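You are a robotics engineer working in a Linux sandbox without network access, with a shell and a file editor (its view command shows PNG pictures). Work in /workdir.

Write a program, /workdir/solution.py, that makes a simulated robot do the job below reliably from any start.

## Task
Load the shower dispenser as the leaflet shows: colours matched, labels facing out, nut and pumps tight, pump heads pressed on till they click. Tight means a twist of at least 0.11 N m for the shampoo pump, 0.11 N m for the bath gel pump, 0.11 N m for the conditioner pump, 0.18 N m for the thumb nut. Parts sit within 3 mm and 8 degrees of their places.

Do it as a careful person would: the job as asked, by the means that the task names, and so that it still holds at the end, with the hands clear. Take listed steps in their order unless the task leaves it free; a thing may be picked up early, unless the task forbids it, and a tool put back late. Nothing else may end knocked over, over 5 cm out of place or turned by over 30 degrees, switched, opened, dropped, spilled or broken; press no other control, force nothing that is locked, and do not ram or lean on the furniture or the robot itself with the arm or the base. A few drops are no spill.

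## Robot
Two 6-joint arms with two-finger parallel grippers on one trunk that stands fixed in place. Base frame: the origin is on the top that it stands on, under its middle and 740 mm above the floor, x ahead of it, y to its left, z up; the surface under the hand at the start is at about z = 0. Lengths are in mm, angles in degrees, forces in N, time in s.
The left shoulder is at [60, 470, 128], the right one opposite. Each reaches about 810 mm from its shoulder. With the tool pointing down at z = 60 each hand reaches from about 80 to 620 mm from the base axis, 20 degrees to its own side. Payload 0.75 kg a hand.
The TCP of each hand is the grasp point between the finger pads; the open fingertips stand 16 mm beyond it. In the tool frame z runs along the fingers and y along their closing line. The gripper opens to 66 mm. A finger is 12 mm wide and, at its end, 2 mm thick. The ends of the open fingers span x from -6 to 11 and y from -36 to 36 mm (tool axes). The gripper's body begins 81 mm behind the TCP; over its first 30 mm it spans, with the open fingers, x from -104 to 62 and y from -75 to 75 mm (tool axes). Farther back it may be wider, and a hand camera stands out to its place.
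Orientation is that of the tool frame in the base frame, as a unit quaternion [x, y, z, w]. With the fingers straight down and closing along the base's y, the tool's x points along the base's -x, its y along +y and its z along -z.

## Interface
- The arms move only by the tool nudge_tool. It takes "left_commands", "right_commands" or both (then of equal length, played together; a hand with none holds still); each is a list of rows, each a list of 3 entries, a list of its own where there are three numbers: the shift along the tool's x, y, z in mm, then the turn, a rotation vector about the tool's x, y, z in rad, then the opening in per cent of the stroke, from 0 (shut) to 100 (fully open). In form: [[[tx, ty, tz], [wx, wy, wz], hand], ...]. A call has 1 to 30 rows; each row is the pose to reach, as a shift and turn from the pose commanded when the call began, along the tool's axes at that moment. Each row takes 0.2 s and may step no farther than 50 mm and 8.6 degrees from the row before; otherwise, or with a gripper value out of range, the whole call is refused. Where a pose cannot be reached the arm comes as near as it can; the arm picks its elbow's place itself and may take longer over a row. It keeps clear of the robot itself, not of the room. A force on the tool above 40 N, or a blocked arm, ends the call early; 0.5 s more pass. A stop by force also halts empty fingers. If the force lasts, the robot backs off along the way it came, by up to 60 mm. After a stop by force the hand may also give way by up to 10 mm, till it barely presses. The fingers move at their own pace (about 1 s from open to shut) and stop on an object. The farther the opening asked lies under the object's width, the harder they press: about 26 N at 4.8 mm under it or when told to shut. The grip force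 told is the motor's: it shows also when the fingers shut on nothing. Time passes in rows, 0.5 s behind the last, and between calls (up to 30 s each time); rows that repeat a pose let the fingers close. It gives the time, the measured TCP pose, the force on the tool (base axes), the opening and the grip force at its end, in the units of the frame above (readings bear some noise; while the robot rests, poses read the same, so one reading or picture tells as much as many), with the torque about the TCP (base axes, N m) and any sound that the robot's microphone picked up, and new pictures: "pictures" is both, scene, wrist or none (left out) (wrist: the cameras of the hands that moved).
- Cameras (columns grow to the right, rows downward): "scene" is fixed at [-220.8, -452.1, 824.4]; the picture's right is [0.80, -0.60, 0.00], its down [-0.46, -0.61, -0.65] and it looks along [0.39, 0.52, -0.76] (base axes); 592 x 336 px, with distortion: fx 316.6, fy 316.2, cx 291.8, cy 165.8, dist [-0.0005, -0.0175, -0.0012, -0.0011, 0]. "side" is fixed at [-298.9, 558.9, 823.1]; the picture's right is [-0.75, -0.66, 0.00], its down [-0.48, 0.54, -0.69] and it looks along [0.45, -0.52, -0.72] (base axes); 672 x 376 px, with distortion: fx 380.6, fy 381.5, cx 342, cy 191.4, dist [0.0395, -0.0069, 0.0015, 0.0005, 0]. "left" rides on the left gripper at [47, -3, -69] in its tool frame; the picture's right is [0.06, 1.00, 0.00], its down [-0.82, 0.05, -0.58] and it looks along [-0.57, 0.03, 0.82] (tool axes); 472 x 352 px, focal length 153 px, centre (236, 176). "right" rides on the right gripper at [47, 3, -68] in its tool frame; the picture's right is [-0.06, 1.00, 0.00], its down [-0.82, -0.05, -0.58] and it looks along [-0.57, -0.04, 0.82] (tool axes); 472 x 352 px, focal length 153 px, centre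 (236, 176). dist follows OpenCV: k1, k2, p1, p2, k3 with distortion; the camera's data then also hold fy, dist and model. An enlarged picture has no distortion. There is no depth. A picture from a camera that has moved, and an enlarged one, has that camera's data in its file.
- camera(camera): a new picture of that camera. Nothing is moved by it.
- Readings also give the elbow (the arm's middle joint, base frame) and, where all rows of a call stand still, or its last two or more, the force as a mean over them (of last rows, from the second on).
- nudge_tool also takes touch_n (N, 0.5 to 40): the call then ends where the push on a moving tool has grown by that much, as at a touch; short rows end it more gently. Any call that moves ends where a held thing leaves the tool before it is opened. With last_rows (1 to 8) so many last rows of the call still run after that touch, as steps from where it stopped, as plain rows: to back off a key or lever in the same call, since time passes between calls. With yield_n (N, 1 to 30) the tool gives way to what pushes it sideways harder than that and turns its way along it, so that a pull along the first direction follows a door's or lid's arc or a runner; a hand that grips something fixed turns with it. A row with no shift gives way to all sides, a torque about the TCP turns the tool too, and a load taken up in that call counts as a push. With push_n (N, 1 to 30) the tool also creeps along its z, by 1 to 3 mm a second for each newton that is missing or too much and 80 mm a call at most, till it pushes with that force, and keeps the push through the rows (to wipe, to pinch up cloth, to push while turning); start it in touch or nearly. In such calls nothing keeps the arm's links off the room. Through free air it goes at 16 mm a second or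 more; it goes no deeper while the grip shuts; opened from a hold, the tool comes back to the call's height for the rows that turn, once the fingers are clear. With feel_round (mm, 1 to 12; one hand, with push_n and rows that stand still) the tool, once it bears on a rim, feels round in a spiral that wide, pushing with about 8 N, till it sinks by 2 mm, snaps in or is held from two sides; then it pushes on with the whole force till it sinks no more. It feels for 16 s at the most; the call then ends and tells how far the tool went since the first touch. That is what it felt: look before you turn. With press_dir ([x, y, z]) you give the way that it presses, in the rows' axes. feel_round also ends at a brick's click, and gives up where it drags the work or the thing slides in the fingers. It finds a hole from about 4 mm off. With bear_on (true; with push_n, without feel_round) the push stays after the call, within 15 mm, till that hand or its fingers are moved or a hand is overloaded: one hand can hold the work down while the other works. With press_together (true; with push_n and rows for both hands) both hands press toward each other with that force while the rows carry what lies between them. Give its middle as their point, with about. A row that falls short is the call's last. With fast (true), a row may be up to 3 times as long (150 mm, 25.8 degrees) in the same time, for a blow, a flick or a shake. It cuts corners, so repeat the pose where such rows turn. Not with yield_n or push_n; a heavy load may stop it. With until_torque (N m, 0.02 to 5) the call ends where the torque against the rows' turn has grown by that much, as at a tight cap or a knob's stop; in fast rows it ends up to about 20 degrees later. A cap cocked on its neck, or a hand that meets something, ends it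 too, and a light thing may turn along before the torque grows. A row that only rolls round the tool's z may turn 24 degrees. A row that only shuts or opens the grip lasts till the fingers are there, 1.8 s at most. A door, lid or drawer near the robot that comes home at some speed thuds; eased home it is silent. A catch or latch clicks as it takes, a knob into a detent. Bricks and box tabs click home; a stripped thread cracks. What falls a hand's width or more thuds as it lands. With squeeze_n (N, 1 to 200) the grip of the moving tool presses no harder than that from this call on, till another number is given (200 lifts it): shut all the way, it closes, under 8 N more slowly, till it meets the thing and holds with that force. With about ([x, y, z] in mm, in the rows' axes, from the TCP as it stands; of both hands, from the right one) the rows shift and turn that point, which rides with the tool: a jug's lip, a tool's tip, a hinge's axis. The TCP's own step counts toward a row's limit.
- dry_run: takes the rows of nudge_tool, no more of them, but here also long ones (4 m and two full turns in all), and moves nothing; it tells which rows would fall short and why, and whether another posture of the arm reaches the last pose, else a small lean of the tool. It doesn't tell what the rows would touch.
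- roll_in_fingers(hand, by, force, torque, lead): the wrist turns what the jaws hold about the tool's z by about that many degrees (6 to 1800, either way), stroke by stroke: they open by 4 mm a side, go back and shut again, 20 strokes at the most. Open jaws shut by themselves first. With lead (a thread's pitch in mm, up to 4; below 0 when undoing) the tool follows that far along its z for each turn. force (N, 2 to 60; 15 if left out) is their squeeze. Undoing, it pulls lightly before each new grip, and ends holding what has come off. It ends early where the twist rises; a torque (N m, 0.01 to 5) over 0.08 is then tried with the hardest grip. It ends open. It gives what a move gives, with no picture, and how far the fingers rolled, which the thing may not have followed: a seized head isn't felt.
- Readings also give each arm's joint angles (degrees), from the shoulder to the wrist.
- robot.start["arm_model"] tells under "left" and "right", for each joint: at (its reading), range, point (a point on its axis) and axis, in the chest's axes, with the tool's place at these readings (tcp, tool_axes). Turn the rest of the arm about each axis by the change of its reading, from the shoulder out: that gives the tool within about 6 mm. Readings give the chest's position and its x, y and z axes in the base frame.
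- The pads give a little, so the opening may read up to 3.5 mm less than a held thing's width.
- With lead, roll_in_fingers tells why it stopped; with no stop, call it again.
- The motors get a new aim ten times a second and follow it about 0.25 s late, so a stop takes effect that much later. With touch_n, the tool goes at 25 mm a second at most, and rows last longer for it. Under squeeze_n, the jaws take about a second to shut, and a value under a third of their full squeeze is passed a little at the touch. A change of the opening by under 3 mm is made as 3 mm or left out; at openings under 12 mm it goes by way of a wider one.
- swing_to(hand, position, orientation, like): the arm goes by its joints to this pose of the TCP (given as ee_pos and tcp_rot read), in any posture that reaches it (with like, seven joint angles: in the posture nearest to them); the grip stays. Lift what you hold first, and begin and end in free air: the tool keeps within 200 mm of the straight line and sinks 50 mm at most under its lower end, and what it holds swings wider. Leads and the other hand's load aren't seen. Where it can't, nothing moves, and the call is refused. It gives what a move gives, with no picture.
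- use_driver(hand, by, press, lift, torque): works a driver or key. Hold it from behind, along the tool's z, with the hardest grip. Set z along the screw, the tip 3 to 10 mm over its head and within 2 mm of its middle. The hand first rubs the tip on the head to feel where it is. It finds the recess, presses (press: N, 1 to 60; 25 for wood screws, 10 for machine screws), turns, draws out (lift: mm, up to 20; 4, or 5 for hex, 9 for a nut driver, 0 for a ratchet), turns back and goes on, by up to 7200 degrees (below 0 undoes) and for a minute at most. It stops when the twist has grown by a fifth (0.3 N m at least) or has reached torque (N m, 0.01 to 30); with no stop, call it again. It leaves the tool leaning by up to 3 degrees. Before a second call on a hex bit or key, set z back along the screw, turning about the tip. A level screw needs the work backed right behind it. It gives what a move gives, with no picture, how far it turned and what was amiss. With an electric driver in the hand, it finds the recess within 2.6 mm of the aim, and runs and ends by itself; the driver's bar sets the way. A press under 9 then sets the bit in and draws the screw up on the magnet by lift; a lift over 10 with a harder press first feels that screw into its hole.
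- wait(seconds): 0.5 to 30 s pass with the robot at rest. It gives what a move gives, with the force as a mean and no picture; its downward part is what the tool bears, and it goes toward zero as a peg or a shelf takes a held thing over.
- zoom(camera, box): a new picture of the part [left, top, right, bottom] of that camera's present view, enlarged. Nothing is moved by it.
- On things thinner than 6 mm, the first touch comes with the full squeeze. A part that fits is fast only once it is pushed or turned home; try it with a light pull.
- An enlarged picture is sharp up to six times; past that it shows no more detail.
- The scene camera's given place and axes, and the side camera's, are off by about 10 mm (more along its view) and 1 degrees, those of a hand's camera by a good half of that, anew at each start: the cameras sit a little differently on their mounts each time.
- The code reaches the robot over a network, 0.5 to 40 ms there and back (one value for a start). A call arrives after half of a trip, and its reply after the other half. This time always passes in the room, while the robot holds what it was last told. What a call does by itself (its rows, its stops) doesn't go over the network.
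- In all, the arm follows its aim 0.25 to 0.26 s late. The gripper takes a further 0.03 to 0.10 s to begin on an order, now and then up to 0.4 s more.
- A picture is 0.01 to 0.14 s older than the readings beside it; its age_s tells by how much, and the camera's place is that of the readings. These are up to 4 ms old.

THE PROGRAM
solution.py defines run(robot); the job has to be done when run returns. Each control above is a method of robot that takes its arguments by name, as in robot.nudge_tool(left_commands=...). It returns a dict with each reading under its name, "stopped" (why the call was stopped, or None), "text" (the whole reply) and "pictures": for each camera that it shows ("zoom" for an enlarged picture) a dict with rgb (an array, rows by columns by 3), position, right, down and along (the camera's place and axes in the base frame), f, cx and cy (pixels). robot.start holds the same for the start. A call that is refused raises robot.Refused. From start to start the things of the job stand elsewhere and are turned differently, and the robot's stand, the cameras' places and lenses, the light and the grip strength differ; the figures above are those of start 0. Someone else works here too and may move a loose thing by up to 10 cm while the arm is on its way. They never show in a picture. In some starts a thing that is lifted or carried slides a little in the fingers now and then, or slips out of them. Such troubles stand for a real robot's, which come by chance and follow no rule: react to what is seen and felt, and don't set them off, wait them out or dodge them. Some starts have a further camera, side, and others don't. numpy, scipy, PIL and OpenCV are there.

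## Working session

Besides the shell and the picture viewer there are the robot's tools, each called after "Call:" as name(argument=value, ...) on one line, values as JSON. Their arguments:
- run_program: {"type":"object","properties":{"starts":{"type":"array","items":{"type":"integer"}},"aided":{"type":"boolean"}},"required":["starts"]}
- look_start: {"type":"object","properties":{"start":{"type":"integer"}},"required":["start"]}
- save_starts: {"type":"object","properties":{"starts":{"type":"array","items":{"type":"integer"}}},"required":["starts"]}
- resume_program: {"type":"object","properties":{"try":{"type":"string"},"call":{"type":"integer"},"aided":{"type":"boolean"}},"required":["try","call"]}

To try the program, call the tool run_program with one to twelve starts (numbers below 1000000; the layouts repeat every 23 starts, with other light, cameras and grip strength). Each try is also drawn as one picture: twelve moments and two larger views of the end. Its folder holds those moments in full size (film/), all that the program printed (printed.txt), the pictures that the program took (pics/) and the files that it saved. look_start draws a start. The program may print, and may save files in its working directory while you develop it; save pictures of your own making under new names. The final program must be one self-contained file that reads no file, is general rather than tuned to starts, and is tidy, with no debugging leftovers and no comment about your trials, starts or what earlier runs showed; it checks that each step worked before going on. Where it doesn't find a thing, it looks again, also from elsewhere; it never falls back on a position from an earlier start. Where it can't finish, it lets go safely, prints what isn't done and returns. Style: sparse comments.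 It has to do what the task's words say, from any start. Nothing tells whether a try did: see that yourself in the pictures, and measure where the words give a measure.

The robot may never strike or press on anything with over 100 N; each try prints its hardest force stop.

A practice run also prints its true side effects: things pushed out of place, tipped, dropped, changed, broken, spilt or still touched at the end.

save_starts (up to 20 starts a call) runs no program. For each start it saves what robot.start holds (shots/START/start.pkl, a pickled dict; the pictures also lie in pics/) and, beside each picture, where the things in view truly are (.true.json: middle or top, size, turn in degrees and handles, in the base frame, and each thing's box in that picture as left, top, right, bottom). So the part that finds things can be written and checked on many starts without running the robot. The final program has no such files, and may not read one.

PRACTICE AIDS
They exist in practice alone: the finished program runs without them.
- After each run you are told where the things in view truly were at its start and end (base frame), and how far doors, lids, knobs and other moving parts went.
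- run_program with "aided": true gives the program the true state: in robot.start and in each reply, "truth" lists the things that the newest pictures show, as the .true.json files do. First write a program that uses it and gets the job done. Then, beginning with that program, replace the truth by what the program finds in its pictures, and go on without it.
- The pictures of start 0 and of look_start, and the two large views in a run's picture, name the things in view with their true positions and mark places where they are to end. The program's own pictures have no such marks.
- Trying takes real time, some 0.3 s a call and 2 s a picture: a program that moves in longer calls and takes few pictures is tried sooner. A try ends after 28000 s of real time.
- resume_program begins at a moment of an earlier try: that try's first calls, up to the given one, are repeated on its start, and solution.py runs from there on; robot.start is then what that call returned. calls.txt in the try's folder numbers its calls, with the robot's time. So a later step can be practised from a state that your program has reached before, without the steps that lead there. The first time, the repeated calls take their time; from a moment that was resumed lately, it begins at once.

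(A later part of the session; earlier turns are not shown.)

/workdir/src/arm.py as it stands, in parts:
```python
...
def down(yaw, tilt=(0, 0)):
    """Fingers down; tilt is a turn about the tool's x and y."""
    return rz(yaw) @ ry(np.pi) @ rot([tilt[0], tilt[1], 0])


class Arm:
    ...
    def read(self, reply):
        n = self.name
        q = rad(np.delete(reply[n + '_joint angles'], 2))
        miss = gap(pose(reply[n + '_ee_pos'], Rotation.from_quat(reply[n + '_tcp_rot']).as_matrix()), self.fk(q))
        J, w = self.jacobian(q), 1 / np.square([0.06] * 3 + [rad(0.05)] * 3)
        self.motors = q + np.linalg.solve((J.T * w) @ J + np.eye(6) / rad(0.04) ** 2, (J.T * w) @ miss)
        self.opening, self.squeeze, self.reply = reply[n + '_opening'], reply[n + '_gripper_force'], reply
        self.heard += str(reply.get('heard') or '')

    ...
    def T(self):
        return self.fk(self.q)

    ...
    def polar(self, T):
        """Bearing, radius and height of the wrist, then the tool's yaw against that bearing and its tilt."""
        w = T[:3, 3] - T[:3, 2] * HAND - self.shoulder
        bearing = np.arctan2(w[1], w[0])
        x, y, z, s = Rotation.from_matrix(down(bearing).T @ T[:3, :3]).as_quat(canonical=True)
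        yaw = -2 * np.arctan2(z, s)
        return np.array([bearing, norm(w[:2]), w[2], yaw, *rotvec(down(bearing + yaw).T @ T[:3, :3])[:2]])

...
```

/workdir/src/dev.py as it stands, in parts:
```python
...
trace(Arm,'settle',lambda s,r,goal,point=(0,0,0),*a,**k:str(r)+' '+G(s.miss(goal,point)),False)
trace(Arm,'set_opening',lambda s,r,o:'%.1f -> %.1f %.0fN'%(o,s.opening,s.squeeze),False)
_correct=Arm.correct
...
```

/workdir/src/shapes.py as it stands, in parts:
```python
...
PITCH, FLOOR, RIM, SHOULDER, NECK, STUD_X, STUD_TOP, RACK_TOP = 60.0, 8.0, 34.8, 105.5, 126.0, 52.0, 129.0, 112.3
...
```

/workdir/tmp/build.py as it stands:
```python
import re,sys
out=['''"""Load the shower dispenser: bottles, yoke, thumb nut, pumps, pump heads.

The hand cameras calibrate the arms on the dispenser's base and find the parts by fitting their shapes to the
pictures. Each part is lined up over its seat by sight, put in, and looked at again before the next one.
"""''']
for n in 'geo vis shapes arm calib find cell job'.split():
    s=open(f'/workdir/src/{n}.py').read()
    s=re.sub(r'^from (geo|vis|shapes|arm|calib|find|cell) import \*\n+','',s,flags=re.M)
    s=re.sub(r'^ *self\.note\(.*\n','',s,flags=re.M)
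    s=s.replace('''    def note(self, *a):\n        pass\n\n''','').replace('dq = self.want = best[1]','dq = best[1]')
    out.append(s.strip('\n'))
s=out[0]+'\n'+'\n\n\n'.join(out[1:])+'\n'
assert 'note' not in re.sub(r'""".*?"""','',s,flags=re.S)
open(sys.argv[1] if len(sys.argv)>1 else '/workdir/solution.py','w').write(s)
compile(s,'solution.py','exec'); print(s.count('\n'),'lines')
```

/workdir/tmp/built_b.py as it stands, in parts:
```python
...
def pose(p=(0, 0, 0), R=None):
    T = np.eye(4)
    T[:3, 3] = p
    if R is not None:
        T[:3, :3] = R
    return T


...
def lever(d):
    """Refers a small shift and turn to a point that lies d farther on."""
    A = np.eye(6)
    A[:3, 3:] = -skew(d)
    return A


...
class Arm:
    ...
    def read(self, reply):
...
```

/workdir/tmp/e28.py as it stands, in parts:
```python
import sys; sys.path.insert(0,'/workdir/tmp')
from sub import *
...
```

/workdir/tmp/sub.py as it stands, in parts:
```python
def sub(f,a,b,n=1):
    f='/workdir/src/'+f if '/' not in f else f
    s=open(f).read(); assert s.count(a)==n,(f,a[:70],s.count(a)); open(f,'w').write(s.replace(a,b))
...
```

```bash
cd /workdir; cat src/vis.py src/calib.py
```

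```text
from geo import *


# ---------------------------------------------------------------- shapes

class Solid:
    """Convex piece. It hides what is behind it; with rim, its outline is an edge."""

    def __init__(self, points, rim=True):
        self.points, self.rim = np.asarray(points, float), rim
        self.planes = np.unique(ConvexHull(self.points).equations.round(4), axis=0)
        self.mid = (self.points.min(0) + self.points.max(0)) / 2
        self.radius = norm(self.points - self.mid, axis=1).max()

    def crossed(self, eye, P, grow):
        """Where the rays from the eye (0) to the points (1) enter it; inf if they miss."""
        out = np.full(len(P), np.inf)
        d = P - eye
        close = np.flatnonzero(norm(np.cross(d, self.mid - eye), axis=1) < (self.radius + grow + 1) * norm(d, axis=1))
        for near in (close[k:k + 4000] for k in range(0, len(close), 4000)):
            rate = d[near] @ self.planes[:, :3].T
            t = (grow - self.planes[:, :3] @ eye - self.planes[:, 3]) / np.where(abs(rate) < 1e-9, 1e-9, rate)
            enter, leave = np.where(rate < -1e-9, t, 0).max(1), np.where(rate >= -1e-9, t, np.inf).min(1)
            out[near] = np.where(enter < leave, enter, np.inf)
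        return out


class Shape:
    """Convex pieces and sharp edges; an edge is (from, to, normal of each face, outline only). A plate may have holes."""

    def __init__(self, solids, edges=(), holes=()):
        self.solids, self.holes = solids, holes
        self.edges = np.array([np.hstack(e) for e in edges]).reshape(-1, 13)
        self.points = np.vstack([s.points for s in solids])

    def distance(self, P, within=30):
        """At most the distance of each point from the shape; below zero inside it."""
        out = np.full(len(P), np.inf)
        for s in self.solids:
            d = norm(P - s.mid, axis=1) - s.radius
            near = d < within
            d[near] = np.maximum(d[near], (P[near] @ s.planes[:, :3].T + s.planes[:, 3]).max(1))
            out = np.minimum(out, d)
        return out

    def cloud(self, count, near=-np.inf, far=0.0):
        """Scattered points at a distance between near and far."""
        pad = np.array([far, far, 0])
        P = np.random.default_rng(0).uniform(self.points.min(0) - pad, self.points.max(0) + pad, (20 * count, 3))
        d = self.distance(P)
        return P[(d > near) & (d < far)][:count]


def ring(r, z, at=(0, 0), n=32):
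    a = np.arange(n) * 2 * np.pi / n
    r = r * (1 + np.pi ** 2 / 3 / n ** 2)
    return np.c_[at[0] + r * np.cos(a), at[1] + r * np.sin(a), np.full(n, z)]


def oblong(x0, x1, y0, y1, z, r=0.0):
    a = np.linspace(0, np.pi / 2, 4 if r else 1)
    corners = [(x1 - r, y1 - r), (x0 + r, y1 - r), (x0 + r, y0 + r), (x1 - r, y0 + r)]
    return np.array([(x + r * np.cos(b), y + r * np.sin(b), z)
                     for k, (x, y) in enumerate(corners) for b in a + k * np.pi / 2])


def turned(profile, at=(0, 0), rim=True):
    return Solid(np.vstack([ring(r, z, at) for r, z in profile]), rim)


def block(x0, x1, y0, y1, z0, z1, r=0.0, rim=True):
    return Solid(np.vstack([oblong(x0, x1, y0, y1, z, r) for z in (z0, z1)]), rim)


def border(loop, first=(0, 1), second=(1, 0), outline=False):
    """Edges of a level loop (anticlockwise); each face's normal is given as (outward, up)."""
    edges = []
    for a, b in zip(loop, np.roll(loop, -1, 0)):
        out = np.cross(b - a, [0, 0, 1]) / norm(b - a)
        edges.append((a, b, *(n[0] * out + [0, 0, n[1]] for n in (first, second)), outline))
    return edges


class Thing:
    def __init__(self, shape, T, tint=None):
        self.shape, self.T, self.tint = shape, T, tint

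    def at(self, T):
        return Thing(self.shape, T, self.tint)

    def corners(self):
        return apply(self.T, self.shape.points)

    def hides(self, eye, P, grow):
        Ti = inv(self.T)
        eye, P = apply(Ti, eye), apply(Ti, P)
        hidden = np.min([s.crossed(eye, P, grow) for s in self.shape.solids], 0) < 1
        for at, r in self.shape.holes:
            t = np.minimum((np.unique(self.shape.points[:, 2])[:, None] - eye[2]) / np.minimum(P[:, 2] - eye[2], -1e-3), 1)
            hidden &= (norm(eye[:2] + t[..., None] * (P - eye)[:, :2] - at, axis=2) > r - grow).any(0)
        return hidden

    def distance(self, P):
        return self.shape.distance(apply(inv(self.T), P)).min()


# ---------------------------------------------------------------- pictures

COLOURS = {'green': 'shampoo', 'orange': 'bath gel', 'pink': 'conditioner'}


def table_colour(images):
    """Log red/green, green/blue and brightness of the commonest light colour."""
    c = np.log(np.concatenate([cv2.blur(np.float32(im), (3, 3))[:150:2, ::2].reshape(-1, 3) for im in images]) + 4)
    c = np.c_[c[:, 0] - c[:, 1], c[:, 1] - c[:, 2], c.max(1)]
    c = c[c[:, 2] > np.percentile(c[:, 2], 45)]
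    usual = np.median(c, 0)
    return np.median(c[norm(c[:, :2] - usual[:2], axis=1) < 0.08], 0)


def edge_field(rgb, blur):
    """Edge directions as doubled angles, so that dark-to-light and light-to-dark add up."""
    grey = np.log(cv2.GaussianBlur(rgb.mean(2), (0, 0), 0.7) + 25)
    g = cv2.Sobel(grey, cv2.CV_32F, 1, 0) + 1j * cv2.Sobel(grey, cv2.CV_32F, 0, 1)
    g = g * g / (abs(g) ** 2 + 0.1)
    return cv2.GaussianBlur(np.float32(np.dstack([g.real, g.imag])), (0, 0), blur)


class Picture:
    def __init__(self, data, table=(0.07, 0.19, 4.9)):
        self.pixels, self.table = np.asarray(data['rgb'], np.uint8), table
        self.h, self.w = self.pixels.shape[:2]
        self.f, self.centre = data['f'], np.array([data['cx'], data['cy']]) - 0.5
        self.T = pose(data['position'], Rotation.from_matrix(np.c_[data['right'], data['down'], data['along']]).as_matrix())

    @property
    def rgb(self):
        return np.float32(self.pixels)

    @property
    def eye(self):
        return self.T[:3, 3]

    def project(self, P):
        c = apply(inv(self.T), P)
        return self.centre + self.f * c[..., :2] / np.maximum(c[..., 2:], 1)

    def ray(self, uv):
        uv = (np.asarray(uv, float) - self.centre) / self.f
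        return np.concatenate([uv, np.ones_like(uv[..., :1])], -1) @ self.T[:3, :3].T

    def on_level(self, uv, z):
        d = self.ray(uv)
        return self.eye + d * (z - self.eye[2]) / np.minimum(d[..., 2:], -1e-3)

    def inside(self, uv, margin=2):
        return (uv >= margin).all(-1) & (uv[..., 0] < self.w - 1 - margin) & (uv[..., 1] < self.h - 1 - margin)

    def sample(self, image, uv):
        uv = np.asarray(uv, np.float32)
        return cv2.remap(image, uv[..., 0], uv[..., 1], cv2.INTER_LINEAR, borderMode=cv2.BORDER_REPLICATE)

    def chroma(self):
        """Log red/green, green/blue and brightness, each against the table's."""
        c = np.log(cv2.GaussianBlur(self.rgb, (0, 0), 0.8) + 4)
        return [x - float(usual) for x, usual in zip((c[..., 0] - c[..., 1], c[..., 1] - c[..., 2], c.max(2)), self.table)]

    @functools.lru_cache(20)
    def mask(self, tint):
        a, b, light = self.chroma()
        redder = a - 0.28 * np.minimum(b, 1)
        return np.float32({
            'green': lambda: ramp(0.35 * b - a, 0.06, 0.3) * ramp(-a, 0, 0.06) * ramp(b, -0.05, 0.1),
            'orange': lambda: ramp(a + 0.35 * b, 0.1, 0.6) * ramp(b, 0, 0.12) * ramp(redder, 0, 0.08),
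            'pink': lambda: ramp(a, 0.08, 0.3) * ramp(0.3 * a - b, 0, 0.1),
            'brass': lambda: ramp(b, 0.15, 0.55) * ramp(a, -0.05, 0) * ramp(-redder, -0.09, -0.02),
            'wood': lambda: ramp(a, 0.06, 0.15) * ramp(b, 0.05, 0.15) * ramp(-b, -0.6, -0.4),
            'black': lambda: 0.45 * ramp(-light, 0.3, 1.6) * ramp(-b, -0.6, -0.4) + 0.55 * ramp(-np.hypot(a, b + 0.15), -0.5, -0.3)
            * np.maximum(ramp(-b, 0.04, 0.13) * ramp(-a, -0.12, -0.05) * ramp(-light, 0, 0.4), ramp(-light, 1, 1.4)),
        }[tint]())


# ---------------------------------------------------------------- fitting shapes to pictures

def outline(thing, pic, others=(), step=4.0):
    """Visible edge points of a thing, their normals in the picture, and which border on the background."""
    shape, eye = thing.shape, apply(inv(thing.T), pic.eye)
    e = shape.edges
    first, second = (((eye - e[:, :3]) * e[:, k:k + 3]).sum(1) > 0 for k in (6, 9))
    keep = np.where(e[:, 12] > 0, first != second, first | second)
    A, B, outer = [e[keep, :3]], [e[keep, 3:6]], [e[keep, 12] > 0]
    away = [e[keep, 6:9] + e[keep, 9:12]]
    for s in shape.solids:
        P = apply(thing.T, s.points)
        if s.rim and ((P - pic.eye) @ pic.T[:3, 2]).min() > 5:
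            loop = s.points[cv2.convexHull(np.float32(pic.project(P)), returnPoints=False)[:, 0]]
            A, B = A + [loop], B + [np.roll(loop, -1, 0)]
            outer, away = outer + [np.ones(len(loop), bool)], away + [(loop + B[-1]) / 2 - s.mid]
    A, B, outer, away = (np.concatenate(x) for x in (A, B, outer, away))
    a, b = pic.project(apply(thing.T, A)), pic.project(apply(thing.T, B))
    length = np.minimum(norm(b - a, axis=1), 900)
    ends = np.cumsum(length)
    if not len(ends) or ends[-1] < 2 * step:
        return np.zeros((0, 3)), np.zeros((0, 2)), np.zeros(0, bool)
    along = np.arange(step / 2, ends[-1], step)
    i = np.searchsorted(ends, along)
    Q = B[i] + (A[i] - B[i]) * ((ends[i] - along) / length[i])[:, None]
    P = apply(thing.T, Q)
    uv = pic.project(P)
    normal = (b - a)[i][:, ::-1] * [1, -1] / norm((b - a)[i], axis=1)[:, None]
    side = (pic.project(apply(thing.T, Q + 0.01 * away[i])) - uv) * normal
    normal *= np.where(side.sum(1) < 0, -1, 1)[:, None]
    ok = pic.inside(uv, 4) & ((P - pic.eye) @ pic.T[:3, 2] > 10)
    P, Q, normal, outer = P[ok], Q[ok], normal[ok], outer[i][ok]
    ok = np.ones(len(P), bool)
    if len(P) and not shape.holes:
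        enter = np.min([s.crossed(eye, Q, -0.3) for s in shape.solids], 0)
        ok, outer = enter > 1, outer & np.isinf(enter)
    for other in others:
        if ok.any():
            ok[ok] = ~other.hides(pic.eye, P[ok], 0.7)
        if ok.any() and thing.tint in COLOURS and other.tint == thing.tint:
            outer = outer & ~other.hides(pic.eye, 4 * P - 3 * pic.eye, 0)
    return P[ok], normal[ok], outer[ok]


def pixel_rates(pic, P, pivot):
    """Change of each point's pixel with a shift and turn about the pivot: n x 2 x 6."""
    c = apply(inv(pic.T), P)
    R = pic.T[:3, :3].T
    G = pic.f / c[:, 2, None, None] * (R[None, :2] - (c[:, :2] / c[:, 2:])[:, :, None] * R[None, 2:])
    return np.concatenate([G, np.cross((P - pivot)[:, None], G)], 2)


def edge_peaks(pic, uv, normal, outer, tint, reach):
    """The likeliest edges across each point: their offsets and weights, n x 4."""
    s = np.arange(-reach - 1, reach + 1.01, 0.5)
    line = uv[:, None] + s[None, :, None] * normal[:, None]
    along = normal[:, None, ::-1] * [1, -1]
    rgb = pic.rgb
    c = sum(pic.sample(rgb, line + k * along) for k in (-1.3, 0, 1.3)) / 3
    c = cv2.GaussianBlur(c, (7, 1), 1.0)
    g = norm(c[:, 2:] - c[:, :-2], axis=2)
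    lo, mid, hi = g[:, :-2], g[:, 1:-1], g[:, 2:]
    s = s[2:-2]
    contrast = mid / (30 + c[:, 2:-2].mean(2))
    weight = ramp(contrast, 0.025, 0.16) * (mid > lo) * (mid >= hi)
    if tint:
        within, beyond = (pic.sample(pic.mask(tint), line[:, 2:-2] + k * normal[:, None]) for k in (-2.5, 2.5))
        ends = 2 * ramp(within - beyond, 0.05, 0.45) * (1 - 0.7 * ramp(beyond, 0.45, 0.85))
        weight = weight * (0.03 + np.where(outer[:, None], ends, 0.6 * np.maximum(within, beyond)))
    offset = s + 0.25 * (hi - lo) / np.maximum(2 * mid - lo - hi, 1e-3)
    best = np.argsort(-weight * np.exp(-0.5 * (s / reach) ** 2), 1)[:, :4]
    return np.take_along_axis(offset, best, 1), np.take_along_axis(weight, best, 1)


class Fit:
    """move: correction of the things; cov: its covariance at the pivot; share: part of the edges found."""

    def __init__(self, x, pivot, cov, info, share, count):
        self.x, self.pivot, self.cov, self.info, self.share, self.count = x, pivot, cov, info, share, count
        self.move = motion(x, pivot)


def rough_fit(things, pics, cov, pivot, others=(), tries=300):
    """Search the whole spread for the move that best lays the outlines round their colour."""
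    rng = np.random.default_rng(0)
    x, scatter = np.zeros(6), np.linalg.cholesky(cov)
    prior, best = np.linalg.inv(cov), 0.0
    for stage in range(4):
        trials = x + np.vstack([np.zeros(6), rng.normal(size=(tries, 6)) @ scatter.T])
        R = Rotation.from_rotvec(trials[:, 3:]).as_matrix()
        score, count = np.zeros(len(trials)), 0
        D = motion(x, pivot)
        for pic in pics:
            for thing in things:
                P, normal, outer = outline(thing.at(D @ thing.T), pic, others, 5.0)
                keep = np.flatnonzero(outer | (thing.tint is None))
                keep = keep[::1 + len(keep) // 160]
                if len(keep) < 5:
                    continue
                P, normal = apply(inv(D), P[keep]), normal[keep]
                uv = pic.project((P - pivot) @ R.transpose(0, 2, 1) + pivot + trials[:, None, :3])
                blur = float(np.clip(0.3 * norm(uv.std(0), axis=1).mean(), 1.2, 0.25 * norm(uv[0].std(0)) + 1.2))
                if thing.tint:
                    m = cv2.GaussianBlur(pic.mask(thing.tint), (0, 0), blur)
                    score += (pic.sample(m, uv - 1.5 * blur * normal) - pic.sample(m, uv + 1.5 * blur * normal)).sum(1)
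                else:
                    doubled = np.c_[normal[:, 0] ** 2 - normal[:, 1] ** 2, 2 * normal.prod(1)]
                    score += 2 * (pic.sample(edge_field(pic.rgb, 0.5 * blur), uv) * doubled).sum((1, 2))
                count += len(keep)
        if not count:
            return np.zeros(6), 0.0
        score = score / count - 0.004 * ((trials @ prior) * trials).sum(1)
        elite = trials[np.argsort(-score)[:12]]
        x, best = elite[:3].mean(0) if stage else elite[0], score.max()
        scatter = np.linalg.cholesky(0.8 * np.cov(elite.T) + 0.12 * scatter @ scatter.T)
    return x, best


def fit(things, pics, cov, pivot=None, others=(), rough=False, width=None):
    """Move a rigid group of things so that its edges lie on those in the pictures."""
    pivot = things[0].T[:3, 3].copy() if pivot is None else np.asarray(pivot, float)
    x = rough_fit(things, pics, cov, pivot, others)[0] if rough else np.zeros(6)
    prior = np.linalg.inv(cov)
    info, share, count = np.zeros((6, 6)), 0.0, 0
    for stage in range(3):
        D = motion(x, pivot)
        group = [t.at(D @ t.T) for t in things]
        rows = []
        for pic in pics:
            for t in group:
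                P, normal, outer = outline(t, pic, [o for o in group if o is not t] + list(others))
                if len(P):
                    J = np.einsum('nk,nkj->nj', normal, pixel_rates(pic, P, pivot + x[:3]))
                    if width is None:
                        width = 3.0 if rough else float(np.clip(np.sqrt(((J @ cov) * J).sum(1)).mean(), 1.5, 12))
                    rows.append((J, *edge_peaks(pic, pic.project(P), normal, outer, t.tint, int(2.5 * width) + 2)))
        if not rows:
            return Fit(np.zeros(6), pivot, cov, np.zeros((6, 6)), 0.0, 0)
        J, offset, weight = (np.concatenate(v) for v in zip(*rows))
        count, dx = len(J), np.zeros(6)
        last = max(1.0, 0.45 * width) if stage < 2 else 0.8
        for sigma in np.geomspace(width, last, 8):
            miss = offset - (J @ dx)[:, None]
            w = weight * np.exp(-0.5 * (miss / sigma) ** 2)
            w = w / (w.sum(1, keepdims=True) + 0.08) / (1 + count / 150)
            info = (J.T * w.sum(1)) @ J
            dx += np.linalg.solve(info + prior, J.T @ (w * miss).sum(1) - prior @ (x + dx))
        share = float((((abs(offset - (J @ dx)[:, None]) < 1.5) * weight).max(1) > 0.1).mean())
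        x = np.r_[x[:3] + dx[:3], rotvec(rot(dx[3:]) @ rot(x[3:]))]
        width = max(1.3, last)
    return Fit(x, pivot, np.linalg.inv(info + prior), info, share, count)


def refit(things, pics, near, wide, pivot, others):
    """Fit things that are most likely near their given pose, but may have moved."""
    close = fit(things, pics, near, pivot, others)
    far = close if close.share > 0.92 else fit(things, pics, wide, pivot, others, True)
    return far if far.share > close.share + 0.06 else close


def fit_apart(things, pics, cov, pivot, others):
    """Fit things to pictures whose cameras are each a little off; gives the move and the share of edges found."""
    fits = [fit(things, [pic], cov, pivot, [pic.fingers, *others], True) for pic in pics]
    W = [f.share ** 4 * np.linalg.solve(np.eye(6) + f.info @ spread(2, 2, 0.5, 0.5), f.info) for f in fits]
    x = np.linalg.solve(sum(W) + 0.01 * np.linalg.inv(cov), sum(w @ f.x for w, f in zip(W, fits)))
    return motion(x, pivot), sum(f.share * f.count for f in fits) / (sum(f.count for f in fits) + 20)
from arm import *


# ---------------------------------------------------------------- calibration

class Calibration:
    """Joint offsets and camera mounts of both arms, and the base's place, from views of base and fingers."""

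    def __init__(self, arms):
        self.arms, self.views, self.x = arms, [], np.zeros(27)
        self.prior = np.diag(np.square(np.r_[np.tile(np.r_[rad([2.0] * 6), 4, 4, 6, rad([0.7] * 3)], 2), 500, 500, 3]))
        self.cov = self.prior

    @property
    def base(self):
        return pose([*self.x[24:26], 0], rz(self.x[26]))

    def rates(self, pic, pivot, joints=True, base=False):
        """How a point that is fixed in the picture moves with each unknown."""
        H, k = np.zeros((6, 27)), 12 * self.arms.index(pic.arm)
        if joints:
            H[:, k:k + 6] = pic.arm.jacobian(pic.motors + pic.arm.offset, apply(inv(pic.tool), pivot))
        H[:, k + 6:k + 12] = lever(pivot - pic.eye) @ np.kron(np.eye(2), pic.T[:3, :3])
        if base:
            H[:, 24:] = -lever(pivot - self.base[:3, 3])[:, [0, 1, 5]]
        return H

    def play(self, H):
        return H[:, np.r_[0:6, 12:18]] @ H[:, np.r_[0:6, 12:18]].T * rad(0.1) ** 2 + spread(0.25, 0.25, 0.08, 0.08)

    def doubt(self, pic, pivot, **options):
        """Covariance of where a known thing appears to be in this picture."""
        H = self.rates(pic, pivot, **options)
        return H @ self.cov @ H.T + self.play(H)

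    def add(self, pic, T, found, fingers=False):
        T = found.move @ T
        self.views.append((pic, inv(pic.T) @ T, apply(inv(T), found.pivot + found.x[:3]), found.info, fingers))
        for _ in range(3):
            A = np.linalg.inv(self.prior)
            b = -A @ np.r_[self.x[:24], 0, 0, 0]
            for pic, seen, point, info, fingers in self.views:
                pic.arm.place_picture(pic)
                seen, known = pic.T @ seen @ pose(point), (pic.tool if fingers else self.base) @ pose(point)
                H, miss = self.rates(pic, seen[:3, 3], not fingers, not fingers), gap(seen, known)
                W = np.linalg.solve(np.eye(6) + info @ self.play(H), info)
                W = W / (1 + miss @ W @ miss / 30) if _ else W
                A, b = A + H.T @ W @ H, b - H.T @ W @ miss
            self.cov = np.linalg.inv(A)
            self.x += self.cov @ b
            for arm, x in zip(self.arms, self.x[:24].reshape(2, 12)):
                arm.offset, arm.mount = x[:6].copy(), arm.given_mount @ pose(x[6:9], rot(x[9:]))
        for view in self.views:
            view[0].arm.place_picture(view[0])

    def see_fingers(self, pic):
        pivot = apply(pic.tool, [0, 0, 12])
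        found = fit([pic.fingers], [pic], self.doubt(pic, pivot, joints=False), pivot, rough=True)
        if found.share > 0.6:
            self.add(pic, pic.tool, found, True)
        return found.share > 0.6

    def see_base(self, pic, others=(), least=0.6):
        pivot = apply(self.base, [15, 0, 25])
        cov = 2 * self.doubt(pic, pivot, base=True)
        found = fit([Thing(BASE, self.base)], [pic], cov, pivot, [pic.fingers, *others], rough=np.trace(cov[:3, :3]) > 25)
        good = found.share > least and found.count > 150
        if good:
            self.add(pic, self.base, found)
        return good

    def find_base(self, pic):
        found, T = search_base(pic)
        good = found.share > 0.82 and found.count > 150
        if good:
            if not any(not view[4] for view in self.views):
                self.x[24:] = *(found.move @ T)[:2, 3], heading(found.move @ T)
            self.add(pic, T, found)
        return good


def search_base(pic):
    """Match the pockets' rims over the whole picture; gives the best fit and the pose that it started from."""
    grid = np.stack(np.meshgrid(np.arange(-120, 440, 2.0), np.arange(-360, 360, 2.0), RIM), -1)[:, :, 0]
    uv = pic.project(grid)
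    field = edge_field(pic.sample(pic.rgb, uv), 1.2) * np.float32(pic.inside(uv))[..., None]
    rims = np.array([e[:6] for e in BASE.edges if abs(e[2] - RIM) < 1]).reshape(-1, 2, 3)[..., :2]
    scores = []
    for yaw in rad(np.arange(0, 180, 4)):
        for scale in 0.46, 0.5, 0.54:
            template = np.zeros((111, 111, 2), np.float32)
            for a, b in rims @ rz(yaw)[:2, :2].T * scale + 55:
                turn = 2 * np.arctan2(*(b - a)[::-1])
                cv2.line(template, a.round().astype(int), b.round().astype(int), (-np.cos(turn), -np.sin(turn)))
            _, score, _, (u, v) = cv2.minMaxLoc(cv2.matchTemplate(field, template, cv2.TM_CCORR))
            scores.append((score / norm(template, axis=2).sum(), yaw, scale, grid[v + 55, u + 55]))
    _, yaw, scale, p = max(scores, key=lambda s: s[0])
    p, fits = pic.eye + (p - pic.eye) * 0.5 / scale, []
    for flip in 0, np.pi:
        T, A = pose(p - [0, 0, RIM], rz(yaw + flip)), lever(p - pic.eye)
        cov = spread(2, 2, 3, 2) + np.pad(np.outer(p - pic.eye, p - pic.eye) * 0.03 ** 2, (0, 3))
        fits.append((fit([Thing(BASE, T)], [pic], cov, p, [pic.fingers], rough=True), T))
    return max(fits, key=lambda f: f[0].share)
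```

```bash
cd /workdir; python -m pyflakes tmp/built_b.py 2>&1 | head; python - <<'EOF'
import ast,re,collections
s=open('tmp/built_b.py').read(); t=ast.parse(s)
names=[n.name for n in ast.walk(t) if isinstance(n,(ast.FunctionDef,ast.ClassDef))]
names+=[x.id for n in t.body if isinstance(n,ast.Assign) for g in n.targets for x in ast.walk(g) if isinstance(x,ast.Name)]
print('unused',[n for n in set(names) if len(re.findall(r'\b'+n+r'\b',s))<2])
attrs=collections.Counter((n.attr,type(n.ctx).__name__) for n in ast.walk(t) if isinstance(n,ast.Attribute))
print('stored only',[a for a,c in attrs if c=='Store' and (a,'Load') not in attrs])
for f in ast.walk(t):
    if isinstance(f,ast.FunctionDef):
        st={n.id for n in ast.walk(f) if isinstance(n,ast.Name) and isinstance(n.ctx,ast.Store)}|{a.arg for a in f.args.args}
        ld={n.id for n in ast.walk(f) if isinstance(n,ast.Name) and isinstance(n.ctx,ast.Load)}
        if st-ld-{'_','self'}: print(f.name,st-ld-{'_','self'})
print('long',[(i+1,len(l)) for i,l in enumerate(s.split('\n')) if len(l)>150]); print([l for l in s.split('\n') if '#' in l])
EOF
```

```text
python3.13: No module named pyflakes
unused ['run']
stored only ['squeeze']
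search_base {'A'}
kind {'outside', 'steep', 'level', 'rests', 'width', 'spare'}
fitting {'mouth', 'rest', 'grip', 'stages', 'twist', 'pitch', 'side', 'slow', 'angle'}
polar {'x', 'y'}
long []
['# ---------------------------------------------------------------- geometry', '# ---------------------------------------------------------------- shapes', '# ---------------------------------------------------------------- pictures', '# ---------------------------------------------------------------- fitting shapes to pictures', '# ---------------------------------------------------------------- the parts', '# ---------------------------------------------------------------- arms', 'WRIST_STIFFNESS = 0.157  # N m per degree', '# ---------------------------------------------------------------- calibration', '# ---------------------------------------------------------------- finding things', '# ---------------------------------------------------------------- the work place', '# ---------------------------------------------------------------- the job', '    doubted = ()  # heads that were on before a mishap; they are looked at once more at the end', '    # ------------------------------------------------------------ planning', '    # ------------------------------------------------------------ picking up', '    # ------------------------------------------------------------ putting in place', '    # ------------------------------------------------------------ checking', '    # ------------------------------------------------------------ screwing and pressing', '    # ------------------------------------------------------------ the steps']
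```

```bash
cd /workdir; cat > tmp/e29.py <<'EOF'
import sys; sys.path.insert(0,'/workdir/tmp')
from sub import *
sub('calib.py','''        T, A = pose(p - [0, 0, RIM], rz(yaw + flip)), lever(p - pic.eye)
''','''        T = pose(p - [0, 0, RIM], rz(yaw + flip))
''')
sub('calib.py','''        for _ in range(3):
            A = np''','''        for robust in False, True, True:
            A = np''')
sub('calib.py','''if _ else W''','''if robust else W''')
sub('arm.py','''self.opening, self.squeeze, self.reply = reply[n + '_opening'], reply[n + '_gripper_force'], reply''','''self.opening, self.reply = reply[n + '_opening'], reply''')
sub('dev.py','s.squeeze',"s.reply[s.name+'_gripper_force']")
sub('arm.py','''        x, y, z, s = Rotation.from_matrix(down(bearing).T @ T[:3, :3]).as_quat(canonical=True)
        yaw = -2 * np.arctan2(z, s)
''','''        yaw = -2 * np.arctan2(*Rotation.from_matrix(down(bearing).T @ T[:3, :3]).as_quat(canonical=True)[2:])
''')
EOF
python tmp/e29.py && timeout 100 python tmp/t_plan.py 2 && python tmp/build.py && cp solution.py tmp/built_0530.py && tail -75 solution.py
```

```text
2 Pb:l19/3 Ob:l0/4 Gb:l0/0 By:l0/4 Bn:r0/8 Gp:r10/11 Op:r0/9 Pp:r0/9 Gh:r0/1 [skew[0. 0.] l27 w47] relay[  60. -240.] Oh:r0/1 Ph:r10/2 16s
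2022 lines
            arm.set_opening(0)
            if arm.opening > 3:
                arm.move(shifted(arm.T, 40 * UP), 15)
                return self.set_down(arm, part.T)
            part.T, arm.held, seat = arm.T @ arm.hold, None, self.seat(part)
            if norm((part.T - self.calib.base @ seat)[:2, 3]) < 12:
                part.fitted = shifted(seat, self.height(part) * UP)
            else:
                part.lose()
        elif isinstance(trouble, Lost):
            part.lose()
        if arm:
            arm.set_opening(max(arm.opening, part.kind.width + 12))
            arm.move(arm.raised(arm.T, arm.T[2, 3] + 45), 15)

    def do(self, part):
        """Fit a part, starting afresh after a mishap; False, with the hand free, after the third."""
        trouble = None
        for mishaps in range(7):
            try:
                if trouble:
                    self.recover(part, trouble)
                if mishaps >= 3 or isinstance(trouble, Cornered):
                    return False
                self.load(part)
                return True
            except (Trouble, self.robot.Refused) as new:
                print(new)
                trouble, self.doubted = new, [p for p in self.parts.values() if p.clicked and p is not part]
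        raise trouble

    def work_off(self, left):
        """Empty the list of parts; one that fails waits for the others of its kind, which may stand in its way."""
        failed = []
        while left:
            part = left[0]
            if not self.do(part):
                failed.append(part)
                if failed.count(part) == 3:
                    raise Trouble(f'the {part.name} could not be fitted')
                left.insert(sum(p.sort == part.sort for p in left), part)
            left.pop(0)

    def steps(self):
        """The parts in the leaflet's order; of a kind, the one that goes farthest first."""
        order = []
        for sort in FITTINGS:
            parts = [p for p in self.parts.values() if p.sort == sort]
            arm = self.nearest(np.mean([p.T[:3, 3] for p in parts if p.T is not None] or [np.zeros(3)], 0))
            order += sorted(parts, key=lambda p: -norm(apply(self.calib.base, [0, self.pocket.get(p.tint, 0), 0]) - arm.shoulder))
        return order

    def withdraw(self):
        """Put down what is still held and take the hand clear."""
        arm = self.active
        for step in lambda: arm.held and self.recover(arm.held, None), lambda: self.park(arm):
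            try:
                arm and step()
            except (Trouble, self.robot.Refused) as trouble:
                print(trouble)


def run(robot):
    job = Job(robot)
    left = list(job.parts.values())
    try:
        job.survey()
        left = job.steps()
        job.work_off(left)
        left += job.doubted
        job.work_off(left)
    except (Trouble, robot.Refused) as trouble:
        print(trouble)
    job.withdraw()
    print('Not done: ' + ', '.join(part.name for part in left) if left else 'The dispenser is loaded.')
```

Call:
run_program(starts=[138,139,140,141,142,120,121,129,136,137], aided=false)

```text
start 138: the program ran to its end; ended at 1036 s after 1243 calls; force stops 0; side effects: none; picture: runs/057_start138/film.png
truly, at the start (base frame, mm): square shampoo bottle middle [197.0, 319.0, 63.0], turned -106.0 degrees; square bath gel bottle middle [268.0, 210.0, 63.0], turned -94.0 degrees; square conditioner bottle middle [291.0, 431.0, 63.0], turned -105.0 degrees; locking yoke middle [20.0, 231.0, 3.0], turned -62.0 degrees; thumb nut middle [153.0, -97.0, 8.0], turned -104.0 degrees; shampoo pump middle [220.0, -282.0, 79.0], turned -90.0 degrees; bath gel pump middle [220.0, -158.0, 79.0], turned -90.0 degrees; conditioner pump middle [220.0, -220.0, 79.0], turned -90.0 degrees; shampoo pump head middle [29.0, -199.0, 11.0], turned -122.0 degrees; bath gel pump head middle [-16.0, -275.0, 11.0], turned -129.0 degrees; conditioner pump head middle [137.0, -191.0, 11.0], turned -110.0 degrees; leaflet middle [464.0, 78.0, 133.0], turned -88.0 degrees
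truly, at the end (base frame, mm): square shampoo bottle middle [161.0, 110.0, 71.0], turned -91.0 degrees; square bath gel bottle middle [159.0, 50.0, 71.0], turned -91.0 degrees; square conditioner bottle middle [161.0, -10.0, 71.0], turned -90.0 degrees; locking yoke middle [183.0, 50.0, 116.0], turned -91.0 degrees; thumb nut middle [212.0, 50.0, 126.0], turned 141.0 degrees; shampoo pump middle [161.0, 110.0, 85.0], turned -133.0 degrees; bath gel pump middle [159.0, 50.0, 85.0], turned -143.0 degrees; conditioner pump middle [161.0, -10.0, 85.0], turned -142.0 degrees; shampoo pump head middle [150.0, 110.0, 152.0], turned -91.0 degrees; bath gel pump head middle [149.0, 50.0, 152.0], turned -91.0 degrees; conditioner pump head middle [150.0, -10.0, 152.0], turned -91.0 degrees
The dispenser is loaded.

start 139: the program ran to its end; ended at 1141 s after 1411 calls; force stops 0; side effects: none; picture: runs/057_start139/film.png
truly, at the start (base frame, mm): square shampoo bottle middle [191.0, 221.0, 63.0], turned -109.0 degrees; square bath gel bottle middle [259.0, 119.0, 63.0], turned -99.0 degrees; square conditioner bottle middle [303.0, 280.0, 63.0], turned -105.0 degrees; locking yoke middle [53.0, 175.0, 17.0], turned -95.0 degrees; thumb nut middle [27.0, -285.0, 8.0], turned -60.0 degrees; shampoo pump middle [220.0, -382.0, 79.0], turned -90.0 degrees; bath gel pump middle [220.0, -258.0, 79.0], turned -90.0 degrees; conditioner pump middle [220.0, -320.0, 79.0], turned -90.0 degrees; shampoo pump head middle [136.0, -288.0, 11.0], turned -71.0 degrees; bath gel pump head middle [138.0, -361.0, 11.0], turned -57.0 degrees; conditioner pump head middle [-4.0, -159.0, 11.0], turned -117.0 degrees; leaflet middle [456.0, -58.0, 133.0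], turned -82.0 degrees
truly, at the end (base frame, mm): square shampoo bottle middle [161.0, 9.0, 71.0], turned -90.0 degrees; square bath gel bottle middle [161.0, -50.0, 71.0], turned -91.0 degrees; square conditioner bottle middle [161.0, -110.0, 71.0], turned -90.0 degrees; locking yoke middle [182.0, -50.0, 116.0], turned -90.0 degrees; thumb nut middle [212.0, -50.0, 126.0], turned -108.0 degrees; shampoo pump middle [161.0, 9.0, 85.0], turned -109.0 degrees; bath gel pump middle [161.0, -50.0, 85.0], turned -140.0 degrees; conditioner pump middle [161.0, -110.0, 85.0], turned -139.0 degrees; shampoo pump head middle [150.0, 9.0, 152.0], turned -90.0 degrees; bath gel pump head middle [150.0, -50.0, 152.0], turned -90.0 degrees; conditioner pump head middle [150.0, -110.0, 152.0], turned -90.0 degrees
the conditioner head is not where it was
The dispenser is loaded.

start 140: the program ran to its end; ended at 1084 s after 1325 calls; force stops 0; side effects: none; picture: runs/057_start140/film.png
truly, at the start (base frame, mm): square shampoo bottle middle [246.0, 212.0, 63.0], turned -74.0 degrees; square bath gel bottle middle [287.0, -3.0, 63.0], turned -66.0 degrees; square conditioner bottle middle [167.0, 327.0, 63.0], turned -100.0 degrees; locking yoke middle [5.0, 183.0, 13.0], turned -99.0 degrees; thumb nut middle [-4.0, -245.0, 8.0], turned -60.0 degrees; shampoo pump middle [220.0, -382.0, 79.0], turned -90.0 degrees; bath gel pump middle [220.0, -258.0, 79.0], turned -90.0 degrees; conditioner pump middle [220.0, -320.0, 79.0], turned -90.0 degrees; shampoo pump head middle [9.0, -192.0, 11.0], turned -96.0 degrees; bath gel pump head middle [91.0, -352.0, 11.0], turned -92.0 degrees; conditioner pump head middle [-10.0, -108.0,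 11.0], turned -88.0 degrees; leaflet middle [524.0, 86.0, 133.0], turned -92.0 degrees
truly, at the end (base frame, mm): square shampoo bottle middle [160.0, 11.0, 71.0], turned -90.0 degrees; square bath gel bottle middle [160.0, -51.0, 71.0], turned -90.0 degrees; square conditioner bottle middle [161.0, -109.0, 71.0], turned -90.0 degrees; locking yoke middle [182.0, -49.0, 116.0], turned -89.0 degrees; thumb nut middle [212.0, -50.0, 126.0], turned -20.0 degrees; shampoo pump middle [160.0, 11.0, 85.0], turned -126.0 degrees; bath gel pump middle [160.0, -51.0, 85.0], turned -135.0 degrees; conditioner pump middle [161.0, -109.0, 85.0], turned -140.0 degrees; shampoo pump head middle [149.0, 11.0, 152.0], turned -89.0 degrees; bath gel pump head middle [150.0, -51.0, 152.0], turned -90.0 degrees; conditioner pump head middle [150.0, -109.0, 152.0], turned -90.0 degrees
the yoke is not where it was
The dispenser is loaded.

start 141: the program ran to its end; ended at 1047 s after 1287 calls; force stops 0; side effects: none; picture: runs/057_start141/film.png
truly, at the start (base frame, mm): square shampoo bottle middle [152.0, 173.0, 63.0], turned -119.0 degrees; square bath gel bottle middle [226.0, 123.0, 63.0], turned -98.0 degrees; square conditioner bottle middle [163.0, 255.0, 63.0], turned -66.0 degrees; locking yoke middle [50.0, 251.0, 16.0], turned -84.0 degrees; thumb nut middle [69.0, -159.0, 8.0], turned -102.0 degrees; shampoo pump middle [220.0, -382.0, 79.0], turned -90.0 degrees; bath gel pump middle [220.0, -258.0, 79.0], turned -90.0 degrees; conditioner pump middle [220.0, -320.0, 79.0], turned -90.0 degrees; shampoo pump head middle [76.0, -323.0, 11.0], turned -93.0 degrees; bath gel pump head middle [149.0, -317.0, 11.0], turned -95.0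 degrees; conditioner pump head middle [149.0, -263.0, 11.0], turned -91.0 degrees
truly, at the end (base frame, mm): square shampoo bottle middle [160.0, 10.0, 71.0], turned -91.0 degrees; square bath gel bottle middle [161.0, -50.0, 71.0], turned -90.0 degrees; square conditioner bottle middle [161.0, -110.0, 71.0], turned -90.0 degrees; locking yoke middle [182.0, -49.0, 116.0], turned -89.0 degrees; thumb nut middle [212.0, -50.0, 126.0], turned -131.0 degrees; shampoo pump middle [160.0, 10.0, 85.0], turned -113.0 degrees; bath gel pump middle [161.0, -50.0, 85.0], turned -135.0 degrees; conditioner pump middle [161.0, -110.0, 85.0], turned -127.0 degrees; shampoo pump head middle [149.0, 10.0, 152.0], turned -90.0 degrees; bath gel pump head middle [150.0, -50.0, 152.0], turned -90.0 degrees; conditioner pump head middle [150.0, -110.0, 152.0], turned -90.0 degrees
The dispenser is loaded.

start 142: the program ran to its end; ended at 1079 s after 1313 calls; force stops 0; side effects: none; picture: runs/057_start142/film.png
truly, at the start (base frame, mm): square shampoo bottle middle [302.0, 196.0, 63.0], turned -95.0 degrees; square bath gel bottle middle [179.0, 119.0, 63.0], turned -82.0 degrees; square conditioner bottle middle [216.0, 323.0, 63.0], turned -94.0 degrees; locking yoke middle [63.0, 221.0, 17.0], turned -64.0 degrees; thumb nut middle [60.0, -104.0, 8.0], turned -63.0 degrees; shampoo pump middle [220.0, -382.0, 79.0], turned -90.0 degrees; bath gel pump middle [220.0, -258.0, 79.0], turned -90.0 degrees; conditioner pump middle [220.0, -320.0, 79.0], turned -90.0 degrees; shampoo pump head middle [91.0, -293.0, 11.0], turned -69.0 degrees; bath gel pump head middle [4.0, -343.0, 11.0], turned -61.0 degrees; conditioner pump head middle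 [125.0, -193.0, 11.0], turned -118.0 degrees; leaflet middle [457.0, -85.0, 133.0], turned -76.0 degrees
truly, at the end (base frame, mm): square shampoo bottle middle [161.0, 10.0, 71.0], turned -90.0 degrees; square bath gel bottle middle [161.0, -50.0, 71.0], turned -90.0 degrees; square conditioner bottle middle [161.0, -111.0, 71.0], turned -90.0 degrees; locking yoke middle [183.0, -49.0, 116.0], turned -89.0 degrees; thumb nut middle [212.0, -50.0, 126.0], turned -66.0 degrees; shampoo pump middle [161.0, 10.0, 85.0], turned -104.0 degrees; bath gel pump middle [161.0, -50.0, 85.0], turned -128.0 degrees; conditioner pump middle [161.0, -111.0, 85.0], turned -123.0 degrees; shampoo pump head middle [150.0, 10.0, 152.0], turned -90.0 degrees; bath gel pump head middle [150.0, -50.0, 152.0], turned -90.0 degrees; conditioner pump head middle [150.0, -111.0, 152.0], turned -90.0 degrees
The dispenser is loaded.

start 120: the program ran to its end; ended at 1037 s after 1250 calls; force stops 0; side effects: none; picture: runs/057_start120/film.png
truly, at the start (base frame, mm): square shampoo bottle middle [285.0, 351.0, 63.0], turned -50.0 degrees; square bath gel bottle middle [190.0, 246.0, 63.0], turned -74.0 degrees; square conditioner bottle middle [199.0, 399.0, 63.0], turned -47.0 degrees; locking yoke middle [62.0, 183.0, 3.0], turned -87.0 degrees; thumb nut middle [11.0, -143.0, 8.0], turned -107.0 degrees; shampoo pump middle [220.0, -282.0, 79.0], turned -90.0 degrees; bath gel pump middle [220.0, -158.0, 79.0], turned -90.0 degrees; conditioner pump middle [220.0, -220.0, 79.0], turned -90.0 degrees; shampoo pump head middle [135.0, -214.0, 11.0], turned -60.0 degrees; bath gel pump head middle [45.0, -199.0, 11.0], turned -68.0 degrees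; conditioner pump head middle [90.0, -84.0, 11.0], turned -58.0 degrees; leaflet middle [429.0, -73.0, 133.0], turned -73.0 degrees
truly, at the end (base frame, mm): square shampoo bottle middle [159.0, 110.0, 71.0], turned -91.0 degrees; square bath gel bottle middle [160.0, 51.0, 71.0], turned -91.0 degrees; square conditioner bottle middle [160.0, -11.0, 71.0], turned -90.0 degrees; locking yoke middle [181.0, 50.0, 116.0], turned -89.0 degrees; thumb nut middle [212.0, 50.0, 126.0], turned -98.0 degrees; shampoo pump middle [159.0, 110.0, 85.0], turned -142.0 degrees; bath gel pump middle [160.0, 51.0, 85.0], turned -147.0 degrees; conditioner pump middle [160.0, -11.0, 85.0], turned -134.0 degrees; shampoo pump head middle [149.0, 110.0, 152.0], turned -90.0 degrees; bath gel pump head middle [149.0, 50.0, 152.0], turned -90.0 degrees; conditioner pump head middle [149.0, -11.0, 152.0], turned -89.0 degrees
The dispenser is loaded.

start 121: the program ran to its end; ended at 1043 s after 1238 calls; force stops 0; side effects: none; picture: runs/057_start121/film.png
truly, at the start (base frame, mm): square shampoo bottle middle [132.0, 347.0, 63.0], turned -57.0 degrees; square bath gel bottle middle [188.0, 240.0, 63.0], turned -116.0 degrees; square conditioner bottle middle [311.0, 335.0, 63.0], turned -89.0 degrees; locking yoke middle [25.0, 191.0, 3.0], turned -63.0 degrees; thumb nut middle [-4.0, -151.0, 8.0], turned -122.0 degrees; shampoo pump middle [220.0, -282.0, 79.0], turned -90.0 degrees; bath gel pump middle [220.0, -158.0, 79.0], turned -90.0 degrees; conditioner pump middle [220.0, -220.0, 79.0], turned -90.0 degrees; shampoo pump head middle [147.0, -191.0, 11.0], turned -72.0 degrees; bath gel pump head middle [133.0, -278.0, 11.0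], turned -99.0 degrees; conditioner pump head middle [130.0, -97.0, 11.0], turned -116.0 degrees; leaflet middle [475.0, 58.0, 133.0], turned -81.0 degrees
truly, at the end (base frame, mm): square shampoo bottle middle [160.0, 110.0, 71.0], turned -91.0 degrees; square bath gel bottle middle [160.0, 49.0, 71.0], turned -90.0 degrees; square conditioner bottle middle [160.0, -11.0, 71.0], turned -90.0 degrees; locking yoke middle [182.0, 51.0, 116.0], turned -90.0 degrees; thumb nut middle [212.0, 50.0, 126.0], turned -69.0 degrees; shampoo pump middle [160.0, 110.0, 85.0], turned -129.0 degrees; bath gel pump middle [160.0, 49.0, 85.0], turned -151.0 degrees; conditioner pump middle [160.0, -11.0, 85.0], turned -141.0 degrees; shampoo pump head middle [149.0, 110.0, 152.0], turned -90.0 degrees; bath gel pump head middle [149.0, 49.0, 152.0], turned -90.0 degrees; conditioner pump head middle [149.0, -11.0, 152.0], turned -90.0 degrees
The dispenser is loaded.

start 129: the program ran to its end; ended at 1117 s after 1344 calls; force stops 0; side effects: none; picture: runs/057_start129/film.png
truly, at the start (base frame, mm): square shampoo bottle middle [160.0, 238.0, 63.0], turned -100.0 degrees; square bath gel bottle middle [214.0, 164.0, 63.0], turned -113.0 degrees; square conditioner bottle middle [70.0, 331.0, 63.0], turned -89.0 degrees; locking yoke middle [60.0, 182.0, 17.0], turned -91.0 degrees; thumb nut middle [80.0, -158.0, 8.0], turned -61.0 degrees; shampoo pump middle [220.0, -382.0, 79.0], turned -90.0 degrees; bath gel pump middle [220.0, -258.0, 79.0], turned -90.0 degrees; conditioner pump middle [220.0, -320.0, 79.0], turned -90.0 degrees; shampoo pump head middle [10.0, -322.0, 11.0], turned -118.0 degrees; bath gel pump head middle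 [90.0, -350.0, 11.0], turned -94.0 degrees; conditioner pump head middle [-1.0, -120.0, 11.0], turned -102.0 degrees; leaflet middle [433.0, -107.0, 133.0], turned -75.0 degrees
truly, at the end (base frame, mm): square shampoo bottle middle [161.0, 10.0, 71.0], turned -90.0 degrees; square bath gel bottle middle [161.0, -50.0, 71.0], turned -90.0 degrees; square conditioner bottle middle [161.0, -110.0, 71.0], turned -90.0 degrees; locking yoke middle [183.0, -50.0, 116.0], turned -90.0 degrees; thumb nut middle [212.0, -50.0, 126.0], turned -93.0 degrees; shampoo pump middle [161.0, 10.0, 85.0], turned -132.0 degrees; bath gel pump middle [161.0, -50.0, 85.0], turned -130.0 degrees; conditioner pump middle [161.0, -111.0, 85.0], turned -122.0 degrees; shampoo pump head middle [150.0, 9.0, 152.0], turned -89.0 degrees; bath gel pump head middle [150.0, -50.0, 152.0], turned -90.0 degrees; conditioner pump head middle [150.0, -111.0, 152.0], turned -90.0 degrees; leaflet middle [433.0, -107.0, 133.0], turned -75.0 degrees
the left arm was stopped: stopped in row 3 (left hand): the held thing left the tool; the commanded pose is now the measured one
The dispenser is loaded.

start 136: the program ran to its end; ended at 1100 s after 1294 calls; force stops 0; side effects: none; picture: runs/057_start136/film.png
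truly, at the start (base frame, mm): square shampoo bottle middle [140.0, 301.0, 63.0], turned -82.0 degrees; square bath gel bottle middle [267.0, 227.0, 63.0], turned -69.0 degrees; square conditioner bottle middle [250.0, 345.0, 63.0], turned -113.0 degrees; locking yoke middle [13.0, 192.0, 3.0], turned -71.0 degrees; thumb nut middle [79.0, -46.0, 8.0], turned -120.0 degrees; shampoo pump middle [220.0, -282.0, 79.0], turned -90.0 degrees; bath gel pump middle [220.0, -158.0, 79.0], turned -90.0 degrees; conditioner pump middle [220.0, -220.0, 79.0], turned -90.0 degrees; shampoo pump head middle [43.0, -209.0, 11.0], turned -84.0 degrees; bath gel pump head middle [-18.0, -152.0, 11.0], turned -77.0 degrees; conditioner pump head middle [108.0, -111.0, 11.0], turned -91.0 degrees; leaflet middle [469.0, 159.0, 133.0], turned -87.0 degrees
truly, at the end (base frame, mm): square shampoo bottle middle [160.0, 109.0, 71.0], turned -90.0 degrees; square bath gel bottle middle [159.0, 49.0, 71.0], turned -90.0 degrees; square conditioner bottle middle [160.0, -10.0, 71.0], turned -92.0 degrees; locking yoke middle [182.0, 50.0, 116.0], turned -91.0 degrees; thumb nut middle [212.0, 50.0, 126.0], turned -167.0 degrees; shampoo pump middle [160.0, 109.0, 85.0], turned -136.0 degrees; bath gel pump middle [159.0, 49.0, 85.0], turned -168.0 degrees; conditioner pump middle [160.0, -10.0, 85.0], turned -164.0 degrees; shampoo pump head middle [149.0, 110.0, 152.0], turned -91.0 degrees; bath gel pump head middle [148.0, 49.0, 152.0], turned -90.0 degrees; conditioner pump head middle [149.0, -10.0, 152.0], turned -91.0 degrees; leaflet middle [469.0, 159.0, 133.0], turned -87.0 degrees
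The dispenser is loaded.

start 137: the program ran to its end; ended at 1076 s after 1330 calls; force stops 0; side effects: none; picture: runs/057_start137/film.png
truly, at the start (base frame, mm): square shampoo bottle middle [149.0, 283.0, 63.0], turned -77.0 degrees; square bath gel bottle middle [201.0, 202.0, 63.0], turned -103.0 degrees; square conditioner bottle middle [252.0, 396.0, 63.0], turned -86.0 degrees; locking yoke middle [17.0, 247.0, 19.0], turned -71.0 degrees; thumb nut middle [159.0, -148.0, 8.0], turned -103.0 degrees; shampoo pump middle [220.0, -332.0, 79.0], turned -90.0 degrees; bath gel pump middle [220.0, -208.0, 79.0], turned -90.0 degrees; conditioner pump middle [220.0, -270.0, 79.0], turned -90.0 degrees; shampoo pump head middle [66.0, -126.0, 11.0], turned -54.0 degrees; bath gel pump head middle [86.0, -352.0, 11.0], turned -84.0 degrees; conditioner pump head middle [66.0, -220.0, 11.0], turned -68.0 degrees; leaflet middle [443.0, 12.0, 133.0], turned -109.0 degrees
truly, at the end (base frame, mm): square shampoo bottle middle [159.0, 59.0, 71.0], turned -90.0 degrees; square bath gel bottle middle [160.0, 1.0, 71.0], turned -91.0 degrees; square conditioner bottle middle [160.0, -61.0, 71.0], turned -90.0 degrees; locking yoke middle [181.0, 1.0, 116.0], turned -89.0 degrees; thumb nut middle [212.0, 0.0, 126.0], turned -63.0 degrees; shampoo pump middle [159.0, 59.0, 85.0], turned -132.0 degrees; bath gel pump middle [160.0, 1.0, 85.0], turned -146.0 degrees; conditioner pump middle [160.0, -61.0, 85.0], turned -139.0 degrees; shampoo pump head middle [148.0, 59.0, 152.0], turned -90.0 degrees; bath gel pump head middle [150.0, 0.0, 152.0], turned -89.0 degrees; conditioner pump head middle [149.0, -61.0, 152.0], turned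 -90.0 degrees
The dispenser is loaded.
```

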